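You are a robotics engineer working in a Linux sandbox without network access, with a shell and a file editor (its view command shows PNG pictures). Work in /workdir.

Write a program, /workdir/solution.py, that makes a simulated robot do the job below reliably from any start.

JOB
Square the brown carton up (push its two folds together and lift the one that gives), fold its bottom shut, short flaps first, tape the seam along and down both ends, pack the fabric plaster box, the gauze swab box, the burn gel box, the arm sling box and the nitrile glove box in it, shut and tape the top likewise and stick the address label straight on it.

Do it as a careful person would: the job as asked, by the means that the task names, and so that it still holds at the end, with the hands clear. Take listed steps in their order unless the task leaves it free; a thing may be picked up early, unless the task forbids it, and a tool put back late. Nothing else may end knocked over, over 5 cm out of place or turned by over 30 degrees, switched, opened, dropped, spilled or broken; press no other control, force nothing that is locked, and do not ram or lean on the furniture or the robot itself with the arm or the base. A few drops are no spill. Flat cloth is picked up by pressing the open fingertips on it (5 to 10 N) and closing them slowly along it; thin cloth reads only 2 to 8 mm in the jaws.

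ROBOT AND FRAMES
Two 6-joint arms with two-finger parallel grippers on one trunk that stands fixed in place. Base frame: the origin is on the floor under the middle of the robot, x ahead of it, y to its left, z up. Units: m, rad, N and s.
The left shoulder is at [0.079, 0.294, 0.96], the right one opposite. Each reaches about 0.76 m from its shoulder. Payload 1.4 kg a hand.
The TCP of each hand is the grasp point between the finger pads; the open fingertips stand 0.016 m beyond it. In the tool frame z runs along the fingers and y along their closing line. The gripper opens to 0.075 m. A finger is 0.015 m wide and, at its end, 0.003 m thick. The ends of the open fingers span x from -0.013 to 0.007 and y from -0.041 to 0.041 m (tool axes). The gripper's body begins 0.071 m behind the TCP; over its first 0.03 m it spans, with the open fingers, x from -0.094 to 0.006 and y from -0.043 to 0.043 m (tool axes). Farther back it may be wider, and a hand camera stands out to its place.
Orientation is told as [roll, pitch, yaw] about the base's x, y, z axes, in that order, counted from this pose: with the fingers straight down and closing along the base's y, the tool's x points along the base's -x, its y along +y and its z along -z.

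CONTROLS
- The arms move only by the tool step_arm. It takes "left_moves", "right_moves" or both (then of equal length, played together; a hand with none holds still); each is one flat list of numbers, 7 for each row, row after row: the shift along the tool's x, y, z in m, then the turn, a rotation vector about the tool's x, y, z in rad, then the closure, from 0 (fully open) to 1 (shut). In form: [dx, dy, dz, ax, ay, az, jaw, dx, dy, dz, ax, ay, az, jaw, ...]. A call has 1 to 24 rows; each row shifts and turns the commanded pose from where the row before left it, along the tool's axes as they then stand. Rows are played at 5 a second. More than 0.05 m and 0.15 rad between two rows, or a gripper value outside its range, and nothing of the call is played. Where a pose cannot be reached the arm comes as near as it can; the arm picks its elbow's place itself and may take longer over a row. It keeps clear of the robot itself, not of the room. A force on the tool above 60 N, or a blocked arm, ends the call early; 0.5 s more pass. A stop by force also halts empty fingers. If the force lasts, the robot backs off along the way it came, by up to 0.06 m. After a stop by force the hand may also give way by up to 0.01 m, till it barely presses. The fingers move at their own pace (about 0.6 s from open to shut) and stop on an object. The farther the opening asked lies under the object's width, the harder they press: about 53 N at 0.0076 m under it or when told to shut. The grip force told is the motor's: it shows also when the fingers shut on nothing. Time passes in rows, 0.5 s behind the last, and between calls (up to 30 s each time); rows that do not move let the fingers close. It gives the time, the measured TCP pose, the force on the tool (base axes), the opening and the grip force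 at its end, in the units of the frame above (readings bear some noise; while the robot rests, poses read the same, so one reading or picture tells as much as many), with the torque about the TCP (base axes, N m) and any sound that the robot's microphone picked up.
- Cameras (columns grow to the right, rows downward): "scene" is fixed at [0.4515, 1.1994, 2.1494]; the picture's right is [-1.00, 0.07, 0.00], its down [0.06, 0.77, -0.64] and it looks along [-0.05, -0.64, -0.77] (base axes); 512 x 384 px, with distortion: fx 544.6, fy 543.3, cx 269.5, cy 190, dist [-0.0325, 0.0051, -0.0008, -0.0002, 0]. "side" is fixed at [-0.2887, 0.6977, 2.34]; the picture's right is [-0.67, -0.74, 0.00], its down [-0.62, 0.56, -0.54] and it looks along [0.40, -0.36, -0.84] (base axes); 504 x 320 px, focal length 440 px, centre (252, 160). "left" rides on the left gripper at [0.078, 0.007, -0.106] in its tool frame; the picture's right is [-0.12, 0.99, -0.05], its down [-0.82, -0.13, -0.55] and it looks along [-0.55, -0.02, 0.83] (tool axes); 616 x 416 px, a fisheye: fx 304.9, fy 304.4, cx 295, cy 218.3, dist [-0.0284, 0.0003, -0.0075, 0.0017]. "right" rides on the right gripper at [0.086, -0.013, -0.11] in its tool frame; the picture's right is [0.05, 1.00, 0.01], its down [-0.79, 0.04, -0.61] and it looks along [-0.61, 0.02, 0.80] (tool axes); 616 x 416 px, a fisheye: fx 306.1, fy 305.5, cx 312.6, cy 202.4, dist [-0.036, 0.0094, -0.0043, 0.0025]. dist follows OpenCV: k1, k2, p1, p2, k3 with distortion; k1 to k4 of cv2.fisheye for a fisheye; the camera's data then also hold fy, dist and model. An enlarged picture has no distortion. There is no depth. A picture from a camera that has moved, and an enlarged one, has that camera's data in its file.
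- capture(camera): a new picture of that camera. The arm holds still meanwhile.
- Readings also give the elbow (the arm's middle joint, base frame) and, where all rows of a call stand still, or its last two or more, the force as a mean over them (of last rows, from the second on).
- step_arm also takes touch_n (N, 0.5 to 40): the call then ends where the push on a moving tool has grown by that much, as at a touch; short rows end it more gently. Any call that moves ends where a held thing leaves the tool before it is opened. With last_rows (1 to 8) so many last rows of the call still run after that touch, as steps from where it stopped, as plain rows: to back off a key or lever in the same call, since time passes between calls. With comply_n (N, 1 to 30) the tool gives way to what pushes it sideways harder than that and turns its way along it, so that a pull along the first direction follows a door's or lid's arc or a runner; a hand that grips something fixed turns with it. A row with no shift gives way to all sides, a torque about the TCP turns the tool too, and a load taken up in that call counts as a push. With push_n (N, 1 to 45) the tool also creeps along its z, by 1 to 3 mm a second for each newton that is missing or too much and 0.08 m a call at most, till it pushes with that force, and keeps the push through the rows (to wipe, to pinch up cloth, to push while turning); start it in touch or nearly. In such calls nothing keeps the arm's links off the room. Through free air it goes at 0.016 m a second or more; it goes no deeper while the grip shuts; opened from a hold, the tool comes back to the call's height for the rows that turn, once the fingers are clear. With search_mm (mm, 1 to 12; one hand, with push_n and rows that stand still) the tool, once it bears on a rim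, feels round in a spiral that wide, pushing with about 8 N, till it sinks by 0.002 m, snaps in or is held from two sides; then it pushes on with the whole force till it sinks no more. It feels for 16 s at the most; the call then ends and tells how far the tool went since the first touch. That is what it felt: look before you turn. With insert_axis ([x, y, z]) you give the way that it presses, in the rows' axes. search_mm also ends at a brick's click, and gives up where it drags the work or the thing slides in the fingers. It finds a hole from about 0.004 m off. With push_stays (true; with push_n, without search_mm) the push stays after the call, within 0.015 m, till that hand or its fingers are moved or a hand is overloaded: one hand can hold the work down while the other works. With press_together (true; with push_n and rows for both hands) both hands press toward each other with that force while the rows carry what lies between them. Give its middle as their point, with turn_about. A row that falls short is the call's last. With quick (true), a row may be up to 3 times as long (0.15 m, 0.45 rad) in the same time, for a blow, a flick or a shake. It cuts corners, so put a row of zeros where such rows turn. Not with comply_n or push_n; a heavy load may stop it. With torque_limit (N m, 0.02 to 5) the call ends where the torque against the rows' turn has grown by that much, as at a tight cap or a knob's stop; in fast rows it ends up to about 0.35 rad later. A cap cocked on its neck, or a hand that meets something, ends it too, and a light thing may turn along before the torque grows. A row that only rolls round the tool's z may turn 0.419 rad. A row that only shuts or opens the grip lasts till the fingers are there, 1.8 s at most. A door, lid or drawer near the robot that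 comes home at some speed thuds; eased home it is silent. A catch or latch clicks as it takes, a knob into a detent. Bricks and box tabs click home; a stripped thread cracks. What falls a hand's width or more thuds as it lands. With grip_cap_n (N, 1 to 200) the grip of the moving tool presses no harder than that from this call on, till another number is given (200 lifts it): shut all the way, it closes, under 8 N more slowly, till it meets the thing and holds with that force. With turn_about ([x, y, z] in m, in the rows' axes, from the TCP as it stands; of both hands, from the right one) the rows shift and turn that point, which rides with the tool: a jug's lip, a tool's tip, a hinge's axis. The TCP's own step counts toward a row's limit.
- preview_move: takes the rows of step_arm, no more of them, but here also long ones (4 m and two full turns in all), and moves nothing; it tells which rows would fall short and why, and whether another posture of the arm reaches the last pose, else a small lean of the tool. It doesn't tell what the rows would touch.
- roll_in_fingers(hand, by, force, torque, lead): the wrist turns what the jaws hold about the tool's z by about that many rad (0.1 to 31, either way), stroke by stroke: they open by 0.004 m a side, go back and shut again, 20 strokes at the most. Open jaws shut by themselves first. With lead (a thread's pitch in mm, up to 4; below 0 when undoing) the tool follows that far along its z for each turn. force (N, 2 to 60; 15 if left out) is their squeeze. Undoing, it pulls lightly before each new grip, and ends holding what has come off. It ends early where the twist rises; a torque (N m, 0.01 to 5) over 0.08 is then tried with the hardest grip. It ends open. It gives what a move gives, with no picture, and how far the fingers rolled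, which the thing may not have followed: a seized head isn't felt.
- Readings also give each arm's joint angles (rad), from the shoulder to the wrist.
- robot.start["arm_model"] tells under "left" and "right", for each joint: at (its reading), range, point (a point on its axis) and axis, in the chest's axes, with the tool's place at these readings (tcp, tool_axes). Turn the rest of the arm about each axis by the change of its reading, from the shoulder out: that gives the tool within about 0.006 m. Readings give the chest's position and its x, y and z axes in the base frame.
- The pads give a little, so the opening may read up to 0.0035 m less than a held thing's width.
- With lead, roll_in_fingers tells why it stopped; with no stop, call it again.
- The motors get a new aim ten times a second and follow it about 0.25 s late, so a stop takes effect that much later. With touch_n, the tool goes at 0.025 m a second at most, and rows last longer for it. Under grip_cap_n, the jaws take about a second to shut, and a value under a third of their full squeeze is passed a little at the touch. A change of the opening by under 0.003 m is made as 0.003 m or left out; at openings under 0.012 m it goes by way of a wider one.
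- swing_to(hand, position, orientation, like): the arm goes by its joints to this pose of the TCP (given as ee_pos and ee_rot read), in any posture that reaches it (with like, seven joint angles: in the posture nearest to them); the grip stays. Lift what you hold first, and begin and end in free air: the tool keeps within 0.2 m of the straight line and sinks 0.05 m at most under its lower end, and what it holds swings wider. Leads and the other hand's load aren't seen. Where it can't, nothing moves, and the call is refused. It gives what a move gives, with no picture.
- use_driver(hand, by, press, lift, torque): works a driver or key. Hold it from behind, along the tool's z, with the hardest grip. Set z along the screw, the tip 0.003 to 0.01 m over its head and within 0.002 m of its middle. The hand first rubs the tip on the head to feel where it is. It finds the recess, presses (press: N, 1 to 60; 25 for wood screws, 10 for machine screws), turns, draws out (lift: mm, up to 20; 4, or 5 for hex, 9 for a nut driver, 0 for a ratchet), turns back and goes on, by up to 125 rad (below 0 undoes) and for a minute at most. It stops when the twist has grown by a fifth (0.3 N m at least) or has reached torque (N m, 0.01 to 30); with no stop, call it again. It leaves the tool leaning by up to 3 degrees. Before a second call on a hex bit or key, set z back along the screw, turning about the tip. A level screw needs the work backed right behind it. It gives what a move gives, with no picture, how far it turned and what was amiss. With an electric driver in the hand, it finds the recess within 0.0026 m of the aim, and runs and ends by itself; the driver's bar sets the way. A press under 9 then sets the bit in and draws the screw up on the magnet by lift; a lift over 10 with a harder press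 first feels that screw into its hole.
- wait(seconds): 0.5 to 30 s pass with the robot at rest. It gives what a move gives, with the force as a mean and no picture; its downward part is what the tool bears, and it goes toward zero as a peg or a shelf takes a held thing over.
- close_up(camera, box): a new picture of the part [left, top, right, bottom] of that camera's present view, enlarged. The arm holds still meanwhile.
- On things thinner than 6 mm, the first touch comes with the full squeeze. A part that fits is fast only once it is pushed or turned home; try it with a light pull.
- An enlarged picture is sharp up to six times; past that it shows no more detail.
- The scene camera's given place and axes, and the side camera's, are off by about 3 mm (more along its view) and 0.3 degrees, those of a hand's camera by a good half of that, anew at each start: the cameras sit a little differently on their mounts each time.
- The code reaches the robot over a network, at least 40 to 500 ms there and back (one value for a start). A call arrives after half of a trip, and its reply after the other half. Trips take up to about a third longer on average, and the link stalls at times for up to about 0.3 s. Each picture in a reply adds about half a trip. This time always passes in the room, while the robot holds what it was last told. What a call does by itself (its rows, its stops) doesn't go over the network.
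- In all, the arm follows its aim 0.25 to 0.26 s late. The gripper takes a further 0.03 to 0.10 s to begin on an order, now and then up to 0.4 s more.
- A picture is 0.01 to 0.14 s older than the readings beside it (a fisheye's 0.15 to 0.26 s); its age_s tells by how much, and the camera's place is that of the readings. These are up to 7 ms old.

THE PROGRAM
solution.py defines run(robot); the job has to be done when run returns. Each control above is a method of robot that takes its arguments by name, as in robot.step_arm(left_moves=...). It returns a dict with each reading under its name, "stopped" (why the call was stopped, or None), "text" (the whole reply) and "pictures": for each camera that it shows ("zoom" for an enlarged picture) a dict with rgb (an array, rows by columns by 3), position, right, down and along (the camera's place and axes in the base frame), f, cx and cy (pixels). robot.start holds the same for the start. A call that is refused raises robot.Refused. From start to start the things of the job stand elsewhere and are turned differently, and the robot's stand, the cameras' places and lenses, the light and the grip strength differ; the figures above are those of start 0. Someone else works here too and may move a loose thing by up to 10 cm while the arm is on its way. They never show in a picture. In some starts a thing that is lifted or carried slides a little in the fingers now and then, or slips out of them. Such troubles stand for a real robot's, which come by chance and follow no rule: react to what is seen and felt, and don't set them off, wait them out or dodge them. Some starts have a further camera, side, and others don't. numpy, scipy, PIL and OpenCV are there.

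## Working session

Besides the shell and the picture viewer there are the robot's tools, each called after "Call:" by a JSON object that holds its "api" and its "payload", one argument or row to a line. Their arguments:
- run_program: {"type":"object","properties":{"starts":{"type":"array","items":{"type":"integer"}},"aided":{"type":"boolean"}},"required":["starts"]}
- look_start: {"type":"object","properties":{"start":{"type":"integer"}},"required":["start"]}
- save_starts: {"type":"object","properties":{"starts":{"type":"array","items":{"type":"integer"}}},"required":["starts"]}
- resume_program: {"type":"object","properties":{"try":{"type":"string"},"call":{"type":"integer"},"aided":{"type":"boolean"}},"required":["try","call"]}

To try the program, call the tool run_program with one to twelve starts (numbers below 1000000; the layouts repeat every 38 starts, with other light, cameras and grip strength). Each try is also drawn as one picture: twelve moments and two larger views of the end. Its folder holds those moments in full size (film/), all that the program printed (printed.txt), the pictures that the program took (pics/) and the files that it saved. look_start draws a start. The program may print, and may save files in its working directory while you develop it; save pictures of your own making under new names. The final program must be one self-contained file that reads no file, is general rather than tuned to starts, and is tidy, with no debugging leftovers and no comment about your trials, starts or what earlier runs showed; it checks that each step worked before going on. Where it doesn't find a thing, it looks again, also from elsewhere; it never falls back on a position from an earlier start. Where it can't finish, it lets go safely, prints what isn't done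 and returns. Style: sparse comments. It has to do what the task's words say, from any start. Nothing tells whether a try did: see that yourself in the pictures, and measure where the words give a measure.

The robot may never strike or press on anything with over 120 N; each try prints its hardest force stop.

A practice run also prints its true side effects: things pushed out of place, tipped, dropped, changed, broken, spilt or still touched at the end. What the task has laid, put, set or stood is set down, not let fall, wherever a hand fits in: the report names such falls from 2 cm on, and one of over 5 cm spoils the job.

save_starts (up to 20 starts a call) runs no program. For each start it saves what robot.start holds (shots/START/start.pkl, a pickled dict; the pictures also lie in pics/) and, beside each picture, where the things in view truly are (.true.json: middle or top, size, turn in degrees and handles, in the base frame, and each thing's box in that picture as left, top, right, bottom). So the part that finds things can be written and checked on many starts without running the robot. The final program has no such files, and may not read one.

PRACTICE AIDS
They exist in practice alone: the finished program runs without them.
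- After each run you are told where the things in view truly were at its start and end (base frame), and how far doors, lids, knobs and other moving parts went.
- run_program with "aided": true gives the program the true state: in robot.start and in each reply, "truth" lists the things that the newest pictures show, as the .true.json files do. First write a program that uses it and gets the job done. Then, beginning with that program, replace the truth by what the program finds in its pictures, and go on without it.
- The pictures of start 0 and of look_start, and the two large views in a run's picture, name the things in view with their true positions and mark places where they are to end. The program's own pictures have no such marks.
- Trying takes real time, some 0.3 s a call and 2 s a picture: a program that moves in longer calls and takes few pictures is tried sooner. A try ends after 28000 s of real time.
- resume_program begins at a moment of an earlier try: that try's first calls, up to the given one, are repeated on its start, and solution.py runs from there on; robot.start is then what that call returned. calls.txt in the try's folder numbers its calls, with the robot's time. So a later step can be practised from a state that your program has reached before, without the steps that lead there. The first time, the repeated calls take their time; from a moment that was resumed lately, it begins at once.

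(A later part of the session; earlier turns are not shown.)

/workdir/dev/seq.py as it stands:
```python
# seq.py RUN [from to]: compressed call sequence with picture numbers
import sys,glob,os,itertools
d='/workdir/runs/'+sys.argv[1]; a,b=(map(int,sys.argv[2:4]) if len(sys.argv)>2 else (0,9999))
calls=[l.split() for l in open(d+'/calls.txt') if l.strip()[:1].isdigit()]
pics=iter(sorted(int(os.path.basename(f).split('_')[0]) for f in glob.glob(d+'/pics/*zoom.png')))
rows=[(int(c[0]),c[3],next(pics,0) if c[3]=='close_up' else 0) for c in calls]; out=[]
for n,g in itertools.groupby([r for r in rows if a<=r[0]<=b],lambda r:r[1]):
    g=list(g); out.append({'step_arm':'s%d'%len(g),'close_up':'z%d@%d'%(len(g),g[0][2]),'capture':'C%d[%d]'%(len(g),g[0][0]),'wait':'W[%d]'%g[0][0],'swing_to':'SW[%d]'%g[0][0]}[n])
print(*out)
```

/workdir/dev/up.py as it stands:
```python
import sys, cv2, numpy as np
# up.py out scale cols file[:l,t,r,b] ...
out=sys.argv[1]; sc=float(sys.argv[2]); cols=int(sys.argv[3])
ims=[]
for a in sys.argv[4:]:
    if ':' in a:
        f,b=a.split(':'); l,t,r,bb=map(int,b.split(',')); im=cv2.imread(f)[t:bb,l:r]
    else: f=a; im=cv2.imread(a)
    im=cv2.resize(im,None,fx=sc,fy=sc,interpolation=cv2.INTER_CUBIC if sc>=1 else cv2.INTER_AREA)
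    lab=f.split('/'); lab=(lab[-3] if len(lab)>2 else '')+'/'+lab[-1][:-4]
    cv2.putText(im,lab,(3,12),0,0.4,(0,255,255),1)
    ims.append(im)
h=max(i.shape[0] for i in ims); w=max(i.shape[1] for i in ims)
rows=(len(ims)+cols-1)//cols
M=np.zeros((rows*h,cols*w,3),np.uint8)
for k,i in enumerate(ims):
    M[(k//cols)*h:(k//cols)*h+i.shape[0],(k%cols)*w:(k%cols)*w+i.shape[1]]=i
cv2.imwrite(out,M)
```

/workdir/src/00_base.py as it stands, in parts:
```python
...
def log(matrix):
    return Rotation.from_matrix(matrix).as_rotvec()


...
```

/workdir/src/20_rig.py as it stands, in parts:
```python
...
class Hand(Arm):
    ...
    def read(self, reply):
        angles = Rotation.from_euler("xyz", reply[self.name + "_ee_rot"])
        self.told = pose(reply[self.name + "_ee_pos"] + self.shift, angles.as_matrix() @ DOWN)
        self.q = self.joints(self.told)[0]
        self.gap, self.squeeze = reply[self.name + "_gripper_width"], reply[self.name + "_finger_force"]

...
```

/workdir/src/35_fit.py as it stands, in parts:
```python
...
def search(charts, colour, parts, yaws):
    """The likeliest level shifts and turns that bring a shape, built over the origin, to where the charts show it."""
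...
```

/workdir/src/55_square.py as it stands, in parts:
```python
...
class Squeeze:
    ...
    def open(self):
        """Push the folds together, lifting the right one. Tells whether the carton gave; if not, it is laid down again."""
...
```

View /workdir/runs/156_start525/film.png

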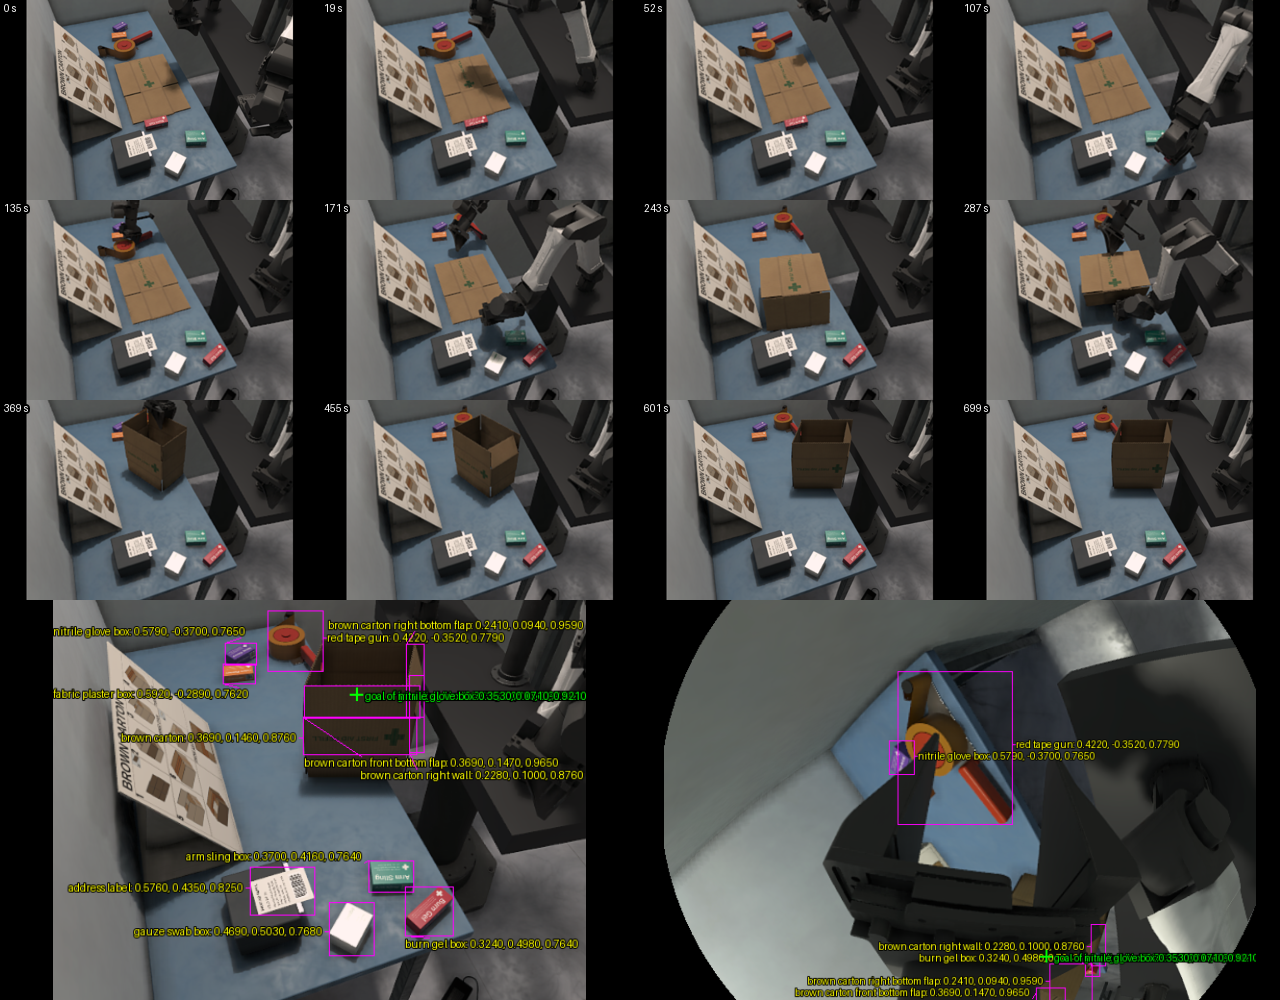

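```bash
cd /workdir/runs/156_start525 && python3 ../../dev/up.py ../../view/a.png 0.6 4 pics/196_zoom.png pics/267_zoom.png pics/297_zoom.png pics/298_zoom.png pics/307_zoom.png pics/308_zoom.png pics/336_zoom.png pics/337_zoom.png pics/351_zoom.png pics/352_zoom.png pics/382_zoom.png pics/383_zoom.png; cd /workdir; cat src/55_square.py
```

```text
# ---------------------------------------------------------------- squaring the carton

CREASE = 0.35
TIP_THICKNESS = 0.0032
FOLD_HEIGHTS = cycle((0.0098, 0.0087, 0.0108, 0.0077))


def corner_first(push, side):
    """Tool axes that lead with the front corner of one fingertip."""
    x, y, z = (ANY_AXES.mT @ push).T * vec(1, side, 1)[:, None]
    return ANY_AXES[(x > 0.15) & (y > 0.15) & (z - 0.14 * y > 0.1)]


def astride(along):
    """Tool axes with one fingertip over the upper wall and the other beside the right one."""
    return ANY_AXES[(ANY_AXES[:, :, 1] @ along < -0.75) & (np.abs(ANY_AXES[:, 2, 1] - 0.5) < 0.1) & (ANY_AXES[:, 2, 2] < -0.5)]


def fold_touch(hand, carton):
    """The opening and the tool's point that meets the fold: a fingertip's corner, or, once the fold is raised, one between the fingers."""
    if hand.side < 0 and carton.shear > rad(40):
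        return 0.04, vec(0, 0, 0.009)
    return 0.0, vec(0.007, -hand.side * TIP_THICKNESS, 0.016)


def opening_stages(carton, shift=0.0):
    """The lying carton as it slides to the right, at first by a shift, and opens to a little past square."""
    shears = [carton.shear] * bool(shift) + [shear for shear in rad([32, 60, 85, 108]) if shear > carton.shear + 0.2]
    slides = shift + 0.075 * (np.cos(carton.shear) - np.maximum(np.cos(shears), 0))
    return [carton] + [replace(carton, T=carton.T @ pose(slide * X), shear=shear) for slide, shear in zip(slides, shears)]


def fold_way(hand, stages, room):
    """Poses that keep a hand at its fold. The left hand leans so that the other finger, on the table, sets its height."""
    k, side, (gap, point) = (1 - hand.side) // 2, -hand.side, fold_touch(hand, stages[0])
    stations = []
    for stage in stages:
        fold, opposite = stage.folds_at()[[k, 1 - k]]
        axes = astride(stage.T[:3, 0]) if gap else corner_first(unit((opposite - fold) * (1, 1, k)), side)
        if stage is stages[0] and fold[2] < opposite[2] + 0.02:
            rise = side * axes[:, 2, 1]
            axes = axes[(rise > 0.3 + 0.2 * (1 - k)) & (rise < 0.6) & (axes[:, 2, 0] < -0.05)]
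        stations.append((touching(fold, axes, point), eased(room[:1] + stage.blocks(), 0.004 + gap / 5) + room[1:] + TRUNK))
    return best_way(hand, stations, gap, room=0.008)


class Squeeze:
    """Both hands at the lying carton's two folds."""

    def __init__(self, rig, bench):
        shift = min((0, 0.05, 0.1) if bench.carton.shear > rad(40) else (0,), key=lambda by: sum(
            fold_way(hand, opening_stages(bench.carton, by), bench.room(Carton))[1] for hand in rig.hands))
        self.rig, self.bench, self.stages = rig, bench, opening_stages(bench.carton, shift)
        self.along, self.axes, self.points = bench.carton.T[:3, 0], {}, {}
        self.beside = {rig.left: -0.008 * self.along, rig.right: 0.014 * self.along}
        for hand in rig.hands:
            self.axes[hand] = [T[:3, :3] for T in feasible(*fold_way(hand, self.stages, bench.room(Carton)), "push the carton's folds")]
            gap, self.points[hand] = fold_touch(hand, bench.carton)
            rig.grip(hand, gap)
            reach(rig, hand, self.aim(hand, 0, 0, lift=0.03).T, bench.room(), way=Z)
        self.stages = opening_stages(bench.confirm(bench.carton), shift)
        self.is_flat = self.stages[0].folds_at()[1, 2] < bench.table + 0.025

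    def aim(self, hand, n, push, down=0.0, lift=0.0):
        fold, opposite = self.stages[n].folds_at()[::hand.side]
        return Aim(touching(fold + self.beside[hand] + lift * Z, self.axes[hand][n], self.points[hand]), None,
                   push * unit(opposite - fold) - down * (fold[2] < self.bench.table + 0.025) * Z, self.points[hand])

    def move(self, *how, speed=0.06):
        """Returns how much nearer each other the fingertips are than they should be."""
        self.rig.move({hand: [self.aim(hand, *how)] for hand in self.rig.hands}, speed)
        return (self.rig.right.miss - self.rig.left.miss) @ self.along

    def plant(self):
        """Set both hands on the table. The left one stays there; the right one only takes its fold's height from it."""
        left, right = self.rig.hands
        self.move(0, 0, 0, 0.008)
        for hand in self.rig.hands:
            self.rig.settle(hand, 0.002)
        self.beside[right] -= 0.005 * Z * self.is_flat
        self.move(0, 1, 4, speed=0.03)
        self.beside[left] -= left.miss
        if self.is_flat:
            self.beside[right] += (next(FOLD_HEIGHTS) - 2 * TIP_THICKNESS * self.axes[right][0][2, 1]) * Z - right.miss

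    def meet(self):
        """Close in with the right hand, through the air, till the carton lies between the fingertips."""
        left, right = self.rig.hands
        lift = 0.0
        for _ in range(0 if right.goal.gap else 26):
            self.rig.move({left: [self.aim(left, 0, 2.5, 6)], right: [self.aim(right, 0, 0, 0, lift)]}, 0.02)
            too_high, behind = lift - right.miss[2], -right.miss @ self.along
            if behind > 0.014 or (self.beside[right] - self.beside[left]) @ self.along + behind < -0.004:
                break
            lift -= 0.7 * too_high
            self.beside[right] -= (0.003 if abs(too_high) < 0.0012 else 0.001) * self.along
        self.beside[right] += ((self.beside[left] - self.beside[right]) @ self.along - 0.005) * self.along

    def open(self):
        """Push the folds together, lifting the right one. Tells whether the carton gave; if not, it is laid down again."""
        for n, stage in enumerate(self.stages):
            lever = LENGTH * WIDTH * np.sin(stage.shear) / norm(np.subtract(*stage.folds_at()))
            for push in (11, 14, 17, 20) if stage.shear < rad(40) else vec(1, 2, 3) * CREASE / lever:
                ahead = self.move(n, push, 0, 0.003) + 0.0004 * push
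                if ahead > (0.075 if n or not self.is_flat else 0.026):
                    raise Failed("a finger slipped off a fold")
                if ahead > (-0.006 if n == 1 and self.is_flat else -0.025):
                    break
            else:
                self.move(0, 5, 0, 0.003)
                self.move(0, 0, 0, 0.003)
                return False
            for hand in self.rig.hands:
                self.beside[hand] = self.beside[hand] * (1, 1, 0) - max(self.rig.left.miss @ self.along - 0.005, 0) * self.along
        return True

    def overbend(self, seconds):
        """Hold the carton bent far past square for a while, since it springs back."""
        rig, along, (left, right) = self.rig, self.along, self.rig.hands
        last = replace(self.stages[-1], T=shifted(self.stages[-1].T, self.beside[left] @ along * along))
        corner, hinge = self.points[right], at(last.T, (LENGTH / 2, WIDTH / 2, 0))
        arm = at(right.goal.T, corner) - hinge

        def bent(shear, down):
            place = hinge + turn(last.T[:3, 2], last.shear - rad(shear)) @ arm
            return Aim(touching(place, self.axes[right][-1], corner), None, -down * (Z + 0.2 * along), corner)

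        self.bench.note(replace(last, shear=rad(88)))
        rig.go(right, bent(115, 5), speed=0.04)
        rig.go(left, left.goal.T)
        withdraw(rig, left, self.bench.room(Carton) + replace(last, shear=rad(135)).blocks(), way=0.3 * Z - along)
        rig.go(right, bent(125, 4), bent(136, 5), speed=0.04)
        rig.call("wait", seconds=seconds)
        rig.go(right, bent(120, 1.5), bent(105, 1), bent(90, 0), speed=0.04)


def push_folds(rig, bench, seconds):
    squeeze = Squeeze(rig, bench)
    squeeze.plant()
    squeeze.meet()
    if squeeze.open():
        squeeze.overbend(seconds)
    for hand in rig.hands:
        withdraw(rig, hand, bench.room(), way=Z - hand.side * squeeze.along)
    stand_clear(rig, bench)
    found = bench.find(bench.carton, *squeeze.stages[-3::-1], spread=doubt(0.012, 0.12))
    if rad(50) < found.shear < rad(89):
        upright = replace(found, shear=rad(92))
        same_top = shifted(upright.T, (found.folds_at() - upright.folds_at())[1] * (1, 1, 0))
        bench.find(found, replace(upright, T=same_top), spread=doubt(0.012, 0.12))


def shift_flat(rig, bench, goal):
    """Push the flat carton along and across, to a place."""
    for axis, half in ((0, (LENGTH + WIDTH) / 2), (2, LONG_PIVOT + FLAP)):
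        carton = bench.carton
        step = carton.T[:3, axis] * ((goal - carton.T[:3, 3]) @ carton.T[:3, axis])
        if norm(step) > 0.015:
            spot = carton.folds_at().mean(axis=0) - (half + 0.012) * unit(step)
            overhangs = bench.margin(spot) < 0.01
            shove(rig, bench, carton, vec(*spot[:2], bench.table + 0.004 * overhangs), step + 0.008 * unit(step), 2 * (not overhangs), 0.5)


def square(rig, bench):
    """The flat carton gives only where a fingertip meets its fold within a millimetre or two."""
    for _ in range(6):
        if bench.carton.shear < rad(82):
            push_folds(rig, bench, 12 if bench.carton.shear < rad(68) else 20)
    if bench.carton.shear < rad(82):
        raise Failed("the carton does not stay square")
```

View /workdir/view/a.png

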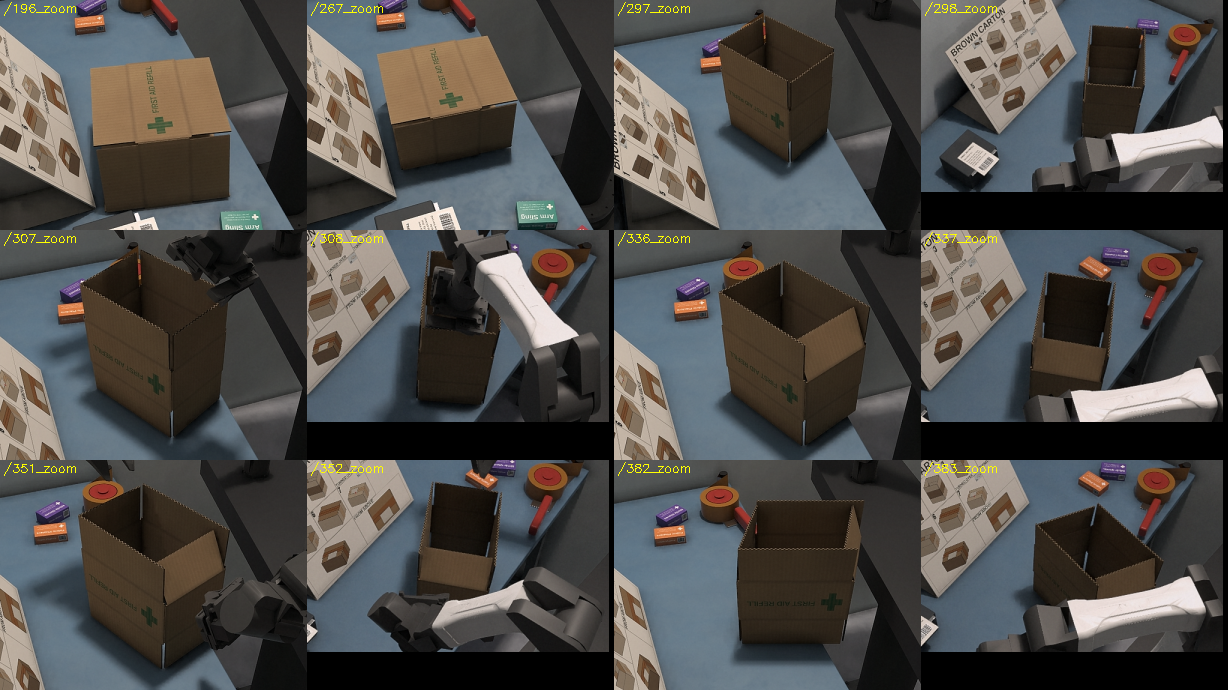

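```bash
cd /workdir && cat > /tmp/st.py <<'E'
import glob,re,os
rows=[]
for f in sorted(glob.glob('runs/1[2-5]*_start*/log.txt')):
    L=open(f).read().split('\n'); name=f.split('/')[1]
    sq=[re.search(r'sh=(\d+)',l).group(1) for l in L if 'SEE carton push_folds' in l or ('SEE carton seek' in l and False)]
    c=[l for l in L if 'SEE carton confirm' in l and 'press_short_flaps' in l or 'SEE carton confirm' in l and 'fold_short_flaps' in l]
    g=[l for l in L if 'GAUGE fold_short_flaps' in l and 'lb=' in l]
    if c and g and sq:
        m=re.search(r'sh=(\d+)',c[0]).group(1); t=re.search(r'ERR.* sh(\d+)',c[0])
        rows.append((int(m),name,sq,t and t.group(1),[re.findall(r'[lr]b=(\d+)',x) for x in g]))
rows.sort()
for r in rows[:22]: print(*r)
import collections; print(len(rows),sorted(collections.Counter(r[0] for r in rows).items()))
print([r for r in rows[22:] if len(r[4])>1])
E
python3 /tmp/st.py; sed -n '/^class Carton/,/^FOR_TAPING/p' src/45_things.py | sed -n 1,75p
```

```text
76 132_start151 ['92'] 75 [['81', '75']]
85 136_start182 ['92'] 85 [['40', '46'], ['82', '82']]
87 125_start119 ['2', '2', '92'] 87 [['83', '82']]
87 129_start133 ['85'] 88 [['99', '97']]
87 132_start144 ['92'] 87 [['45', '49'], ['84', '81']]
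87 136_start167 ['92'] 88 [['88', '74']]
87 137_start211 ['92'] 87 [['46', '49'], ['55', '53']]
87 137_start212 ['92'] 87 [['79', '90']]
87 152_start401 ['92'] 87 [['86', '74']]
87 152_start437 ['92'] 87 [['73', '64']]
88 129_start131 ['92'] 88 [['88', '81']]
88 136_start168 ['92'] 88 [['45', '48'], ['93', '93']]
88 136_start173 ['92'] 88 [['81', '90']]
88 136_start209 ['92'] 88 [['86', '90']]
88 148_start316 ['92'] 88 [['81', '80']]
88 148_start321 ['92'] 89 [['82', '85']]
88 148_start324 ['92'] 89 [['97', '97']]
88 148_start332 ['92'] 89 [['80', '88']]
88 152_start389 ['92'] 88 [['85', '85']]
88 152_start418 ['92'] 88 [['90', '87']]
89 129_start123 ['90'] 89 [['84', '91']]
89 129_start134 ['92'] 89 [['80', '83']]
64 [(76, 1), (85, 1), (87, 8), (88, 10), (89, 21), (90, 17), (91, 6)]
[(89, '154_start485', ['72', '92'], '89', [['1', '30'], ['67', '30'], ['66', '64']]), (90, '129_start129', ['2', '2', '92'], '90', [['35', '43'], ['85', '79']]), (90, '137_start254', ['92'], '90', [['33', '41'], ['43', '46'], ['44', '47'], ['44', '47'], ['44', '49']])]
class Carton:
    """x runs from the left wall to the right one, y to the front wall, z to the top; shear is 90 degrees when square."""
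    T: np.ndarray
    shear: float = np.pi / 2
    folds: dict = field(default_factory=dict)
    colour: Colour = BROWN
    taped: frozenset = frozenset()
    name, half_turn, enough, needed, ample, wariness = "carton", np.pi / 2, 0.33, 0.33, 0.39, 0.15

    @property
    def play(self):
        """How far it may shear by itself: a tube with no flap folded creeps."""
        return 0.07 if self.shear > 0.5 and max(self.folds.values(), default=0) < 0.9 else 0.02

    @property
    def spread(self):
        return doubt(0.006, self.play)

    def wall(self, name):
        """A frame in the wall's middle with y outward and z to the top, and the wall's length."""
        slant = WIDTH * vec(np.cos(self.shear), -np.sin(self.shear), 0)
        corners = vec(-LENGTH / 2, WIDTH / 2, 0) + np.array([0 * X, LENGTH * X, LENGTH * X + slant, slant, 0 * X])
        a, b = corners[WALLS.index(name):][:2]
        return self.T @ pose((a + b) / 2, aim(Z, b - a)) @ pose((0, 0.002, 0)), norm(b - a)

    def flap(self, name, end, fold=None):
        """A frame in the middle of the flap's crease with y out of its outer face and z to its free edge."""
        T, length = self.wall(name)
        fold = self.folds.get((name, end), 0) if fold is None else fold
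        pivot = LONG_PIVOT if length > 0.2 else SHORT_PIVOT
        return T @ pose((0, 0, end * pivot), np.diag([end, 1, end]) @ turn(X, fold)), length - 0.006

    def folds_at(self):
        """The middles of the two edges along which the carton was laid flat."""
        return at(self.T, [(-LENGTH / 2, WIDTH / 2, 0),
                           (LENGTH / 2 + WIDTH * np.cos(self.shear), WIDTH * (0.5 - np.sin(self.shear)), 0)])

    def folded(self, end, **folds):
        return replace(self, folds={**self.folds, **{(name, end): fold for name, fold in folds.items()}})

    def squared(self, within):
        """Forced square within an angle, about its middle."""
        other = replace(self, shear=np.clip(self.shear, FLAT - within, FLAT + within))
        return replace(other, T=shifted(self.T, np.mean(self.folds_at() - other.folds_at(), axis=0)))

    def sealed(self, end):
        return replace(self.folded(end, **dict.fromkeys(WALLS, FLAT)), taped=self.taped | {end})

    def panels(self):
        out = {}
        for name in WALLS:
            T, length = self.wall(name)
            out[name] = Block(T, vec(length, CARD, 2 * (LONG_PIVOT if length > 0.2 else SHORT_PIVOT)))
            for end in (BOTTOM, TOP):
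                T, length = self.flap(name, end)
                out[name, end] = Block(T @ pose((0, 0, FLAP / 2)), vec(length, CARD, FLAP))
        return out

    def blocks(self, *touched, slack=0.012):
        return [replace(block, slack=slack * (key in touched)) for key, block in self.panels().items()]

    shape = painted = blocks

    def varied(self, x):
        folds = {flap: self.folds.get(flap, 0) + change for flap, change in zip(FLAPS, x[5:]) if flap[1] not in self.taped}
        return replace(self, T=nudged(self.T, x[:4]), shear=self.shear + np.sum(x[4:5]), folds={**self.folds, **folds})

    def postures(self):
        if self.shear < rad(80) and abs(self.T[2, 2]) < 0.7:
            return [replace(self, shear=shear) for shear in rad([2, 15, 35, 60, 85])]
        return [replace(self, T=self.T @ pose(axes=turn(X, angle))) for angle in (FLAT, -FLAT)]

    def gauged(self, flap, views, hiders):
        """With a flap at the angle where the pictures show its outline best, however far that is from where it should be."""
        folds, expected = rad(np.arange(-45, 106, 2)), self.folds.get(flap, 0)
```

```bash
cd /workdir && python3 dev/seq.py 156_start521 60 1300 | fold -w 3000; echo; python3 dev/seq.py 156_start507 780 1300 | cut -c1-1200
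```

```text
SW[60] s1 C1[62] SW[63] s1 C1[65] SW[66] s2 z2@80 s10 z2@94 s15 z2@115 s14 z2@133 s13 z2@150 s14 z1@168 s18 z2@189 s2 z2@194 C2[170] z2@198 s6 z2@207 s2 z2@211 C2[186] z2@215 s6 SW[196] s2 z2@227 C4[201] s4 z2@237 s2 z2@242 C2[215] z2@246 s13 z2@262 s31 W[265] s6 z2@305 s4 z2@312 s18 z2@334 s8 z2@344 s15 W[325] s6 z4@370 s2 z2@377 s14 z2@393 s16 W[372] s3 z4@417 s7 z4@428 s3 z1@436 s12 z1@449 s7 z2@458 s9 z4@469 s85 z2@562 s10 z2@575 s10 z2@587 s4 z2@594 s14 z2@610 s4 z2@617 s2 z2@621 C2[573] z2@625 s9 z2@636 s9 z4@648 s4 z2@656 s13 z1@672 s12 z2@685 s6 z1@693 s12 z2@707 s12 z2@721 s3 z2@726 s11 z2@739 s10 z2@752 s4 z2@758 s15 z2@775 s16 z2@794 s17 z1@813 s11 z2@825 s2 SW[774] s2 z2@833 s10 z2@845 s18 z2@865 s6 SW[817] s2 z4@877 C4[824] z2@885 s2 z2@889 s8 SW[842] s2 z4@902 C4[849] z2@910 s2 z2@914 s10 SW[869] s2 z4@929 C4[876] z2@937 s2 z2@941 s13 SW[899] s2 z1@959 s12 z2@972 s14 W[931] s6 z4@996 s3 z2@1003 s9 z3@1014 s19 W[978] s3 z4@1041 s6 z4@1051 s3 z2@1058 s13 z1@1073 s8 z2@1083 s9 z4@1094 s73 z1@1172 s11 z4@1184 s4 z2@1192 s6 z2@1201 s2 z2@1205 s34 z6@1242 s5 z2@1253 s2 z2@1257 C2[1196] z2@1261 s12 z2@1275 s9 SW[1223] s3 z2@1290 C4[1229] s3 z2@1299 s12 z1@1313 s13

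s12 W[792] s3 z4@851 s17 W[817] s3 z4@877 s18 W[843] s3 z4@904 s8 z4@916 C4[863] s4 z2@928 s6 z2@936 s18 W[899] s3 z4@960 s19 W[926] s3 z4@988 s17 W[951] s3 z4@1014 s8 z4@1026 C4[971] s4 z2@1038 s6 z2@1046 s19 W[1008] s3 z4@1071 s9 z4@1085 s3 z3@1092 s20 z3@1115 s9 z5@1127 s85 z4@1219 s3 z2@1226 s6 z2@1234 s2 z2@1238 s35 z6@1276 s7 z2@1289 s2 z2@1293 C2[1232] z2@1297 s10 z2@1309 s9 z4@1321 C2[1261] z2@1327 s3 z2@1332 s10 z1@1344 s10
```

View /workdir/view/ends.png

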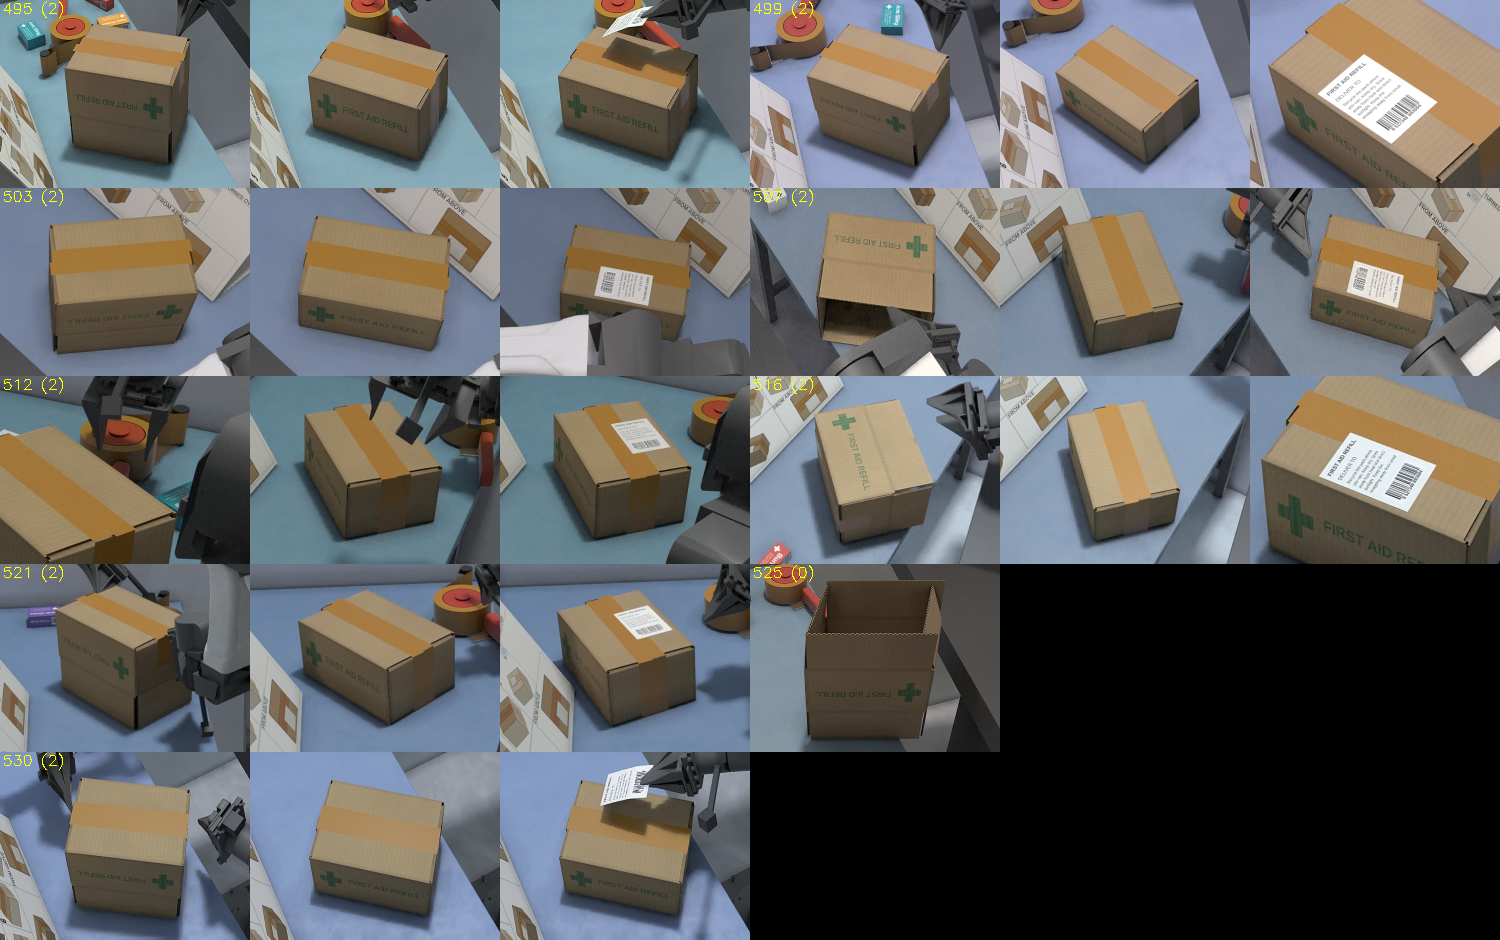

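```bash
cd /workdir/runs && A=156_start521/pics B=156_start507/pics && python3 ../dev/up.py ../view/a.png 0.6 4 $A/865_zoom.png $A/866_zoom.png $A/941_zoom.png $A/972_zoom.png $A/1253_zoom.png $A/1261_zoom.png $A/1275_zoom.png $A/1276_zoom.png $A/1290_zoom.png $B/851_zoom.png $B/852_zoom.png $B/916_zoom.png; cd ..; cat src/80_label.py | sed -n 60,112p; sed -n 1208,1226p runs/156_start521/calls.txt | tr '\n' ';'
```

```text
    rig.settle(hand, 0.001)
    rig.grip(hand, 0)
    hand.carry(replace(LABEL, T=T), inv(T @ bend) @ hand.T)
    rig.go(hand, *T @ pose([(-0.015, 0, 0.012), (-0.05, 0, 0.04), (-0.055, 0, 0.08)]) @ bend @ hold, speed=0.025)
    if bench.glance(feeder, wariness=0.9):
        hand.carry()
        raise Failed("the label did not come off the feeder")


def pin_label(rig, bench, hand, T, cost):
    reach(rig, hand, shifted(feasible(T, cost, "pin the label"), 0.015 * Z), bench.room(), 0, way=Z)
    rig.go(hand, Aim(T, 0, -6 * Z), speed=0.03, rest=2)


def stick_label(rig, bench):
    """Lay the label on, far end first. The other hand pins it there while the fingers come off its glue."""
    hand, other = sorted(rig.hands, key=lambda hand: hand.thing is None)
    if not hand.thing:
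        return
    travel(rig, hand, label_over(bench.carton.T @ bench.label, hand.hold, 0.08, -0.017), bench.room())
    place, hold = bench.find(bench.carton).T @ bench.label, hand.hold
    rig.go(hand, label_over(place, hold, 0.06, -0.017), speed=0.04)
    rig.settle(hand)
    way = way_off_label(place, hold)
    rig.go(hand, label_over(place, hold, 0.05, -0.017), label_over(place, hold, 0.03, -0.006), way[0], speed=0.02)
    hand.carry()
    passes(pin_label, rig, bench, other, *pinning_pose(rig, bench, Mouth(bench.carton), hand, hold, place), but=Failed)
    rig.grip(hand, 0.008)
    off = passes(rig.move, {hand: way[1:]}, 0.02, but=Balked)
    rig.go(other, other.goal.T, shifted(other.goal.T, 0.015 * Z), speed=0.04)
    withdraw(rig, other, bench.room() + [hand.obstacle()], way=Z + place[:3, 0])
    if not off:
        make_way(rig, other, bench.room())
        rig.go(hand, way[-1], speed=0.02)
    withdraw(rig, hand, bench.room() + [other.obstacle()], way=Z - place[:3, 0])


def press_label(rig, bench):
    """Dab the label down all over; wiping would drag the carton along."""
    place = bench.carton.T @ bench.label
    spots = at(place, [(x, y, 0) for x, y in ((0, 0), (-0.032, 0), (-0.036, 0.02), (-0.036, -0.02), (0.036, -0.02), (0.036, 0.02))])
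    hand = min(rig.hands, key=lambda hand: norm(hand.base - place[:3, 3]))
    stand_clear(rig, bench)
    poses = touching(spots, feasible(*pressing_axes(hand, bench, Mouth(bench.carton), spots[2:]), "press the label on"))
    reach(rig, hand, shifted(poses[0], 0.015 * Z), bench.room(), 0, way=Z)
    for T in poses:
        rig.go(hand, shifted(T, 0.012 * Z), T, *[Aim(T, 0, -9 * Z)] * 3, T, shifted(T, 0.012 * Z), speed=0.04)
    withdraw(rig, hand, bench.room(), way=Z)
    stand_clear(rig, bench)
    place = bench.find(bench.carton).T @ bench.label
    label = bench.glance(replace(LABEL, T=shifted(place, 0.0015 * Z)))
    if not label or apart(label.T, place)[1] > rad(6):
        raise Failed("the label is not seen to lie straight on the carton")
1208 2068.0 s step_arm;1209 2069.1 s step_arm;1210 2070.2 s step_arm;1211 2071.3 s step_arm;1212 2071.5 s close_up;1213 2071.8 s close_up;1214 2074.0 s step_arm;1215 2079.6 s step_arm;1216 2084.3 s step_arm;1217 2086.2 s step_arm;1218 2091.9 s step_arm;1219 2094.5 s step_arm;1220 2095.6 s step_arm;1221 2097.2 s step_arm;1222 2098.3 s step_arm;1223 2099.2 s swing_to;1224 2105.1 s step_arm;1225 2110.6 s step_arm;1226 2113.2 s step_arm;
```

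View /workdir/view/a.png

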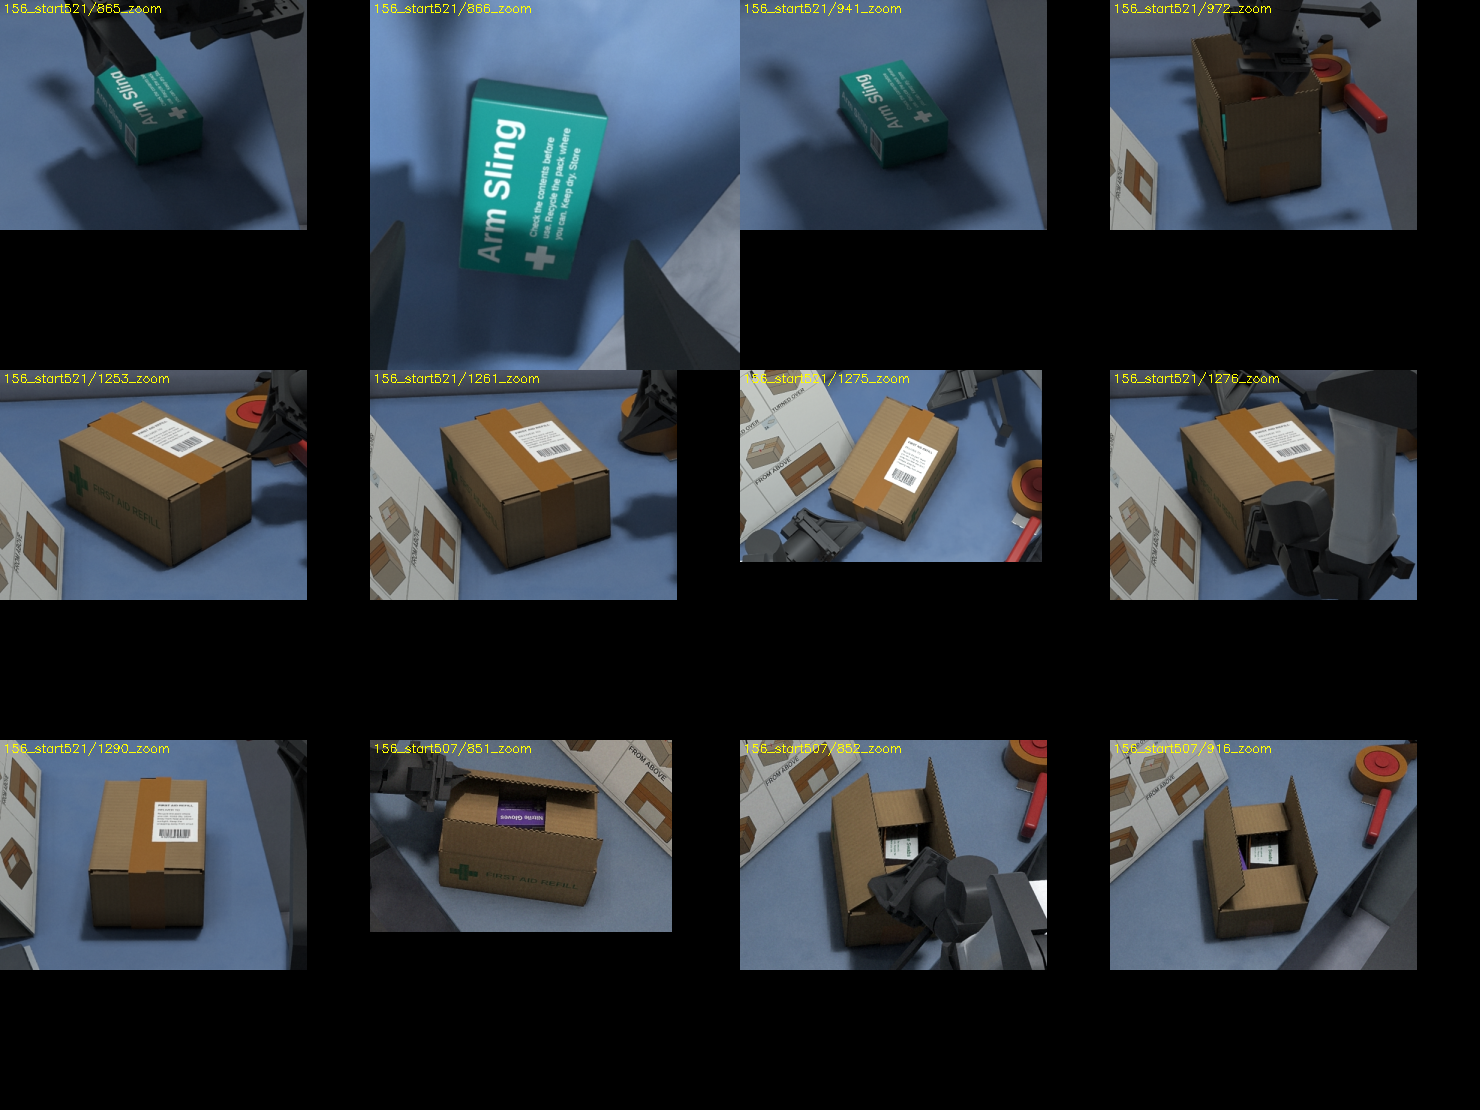

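```bash
cd /workdir && dev/sol
```

```text
import ok
```

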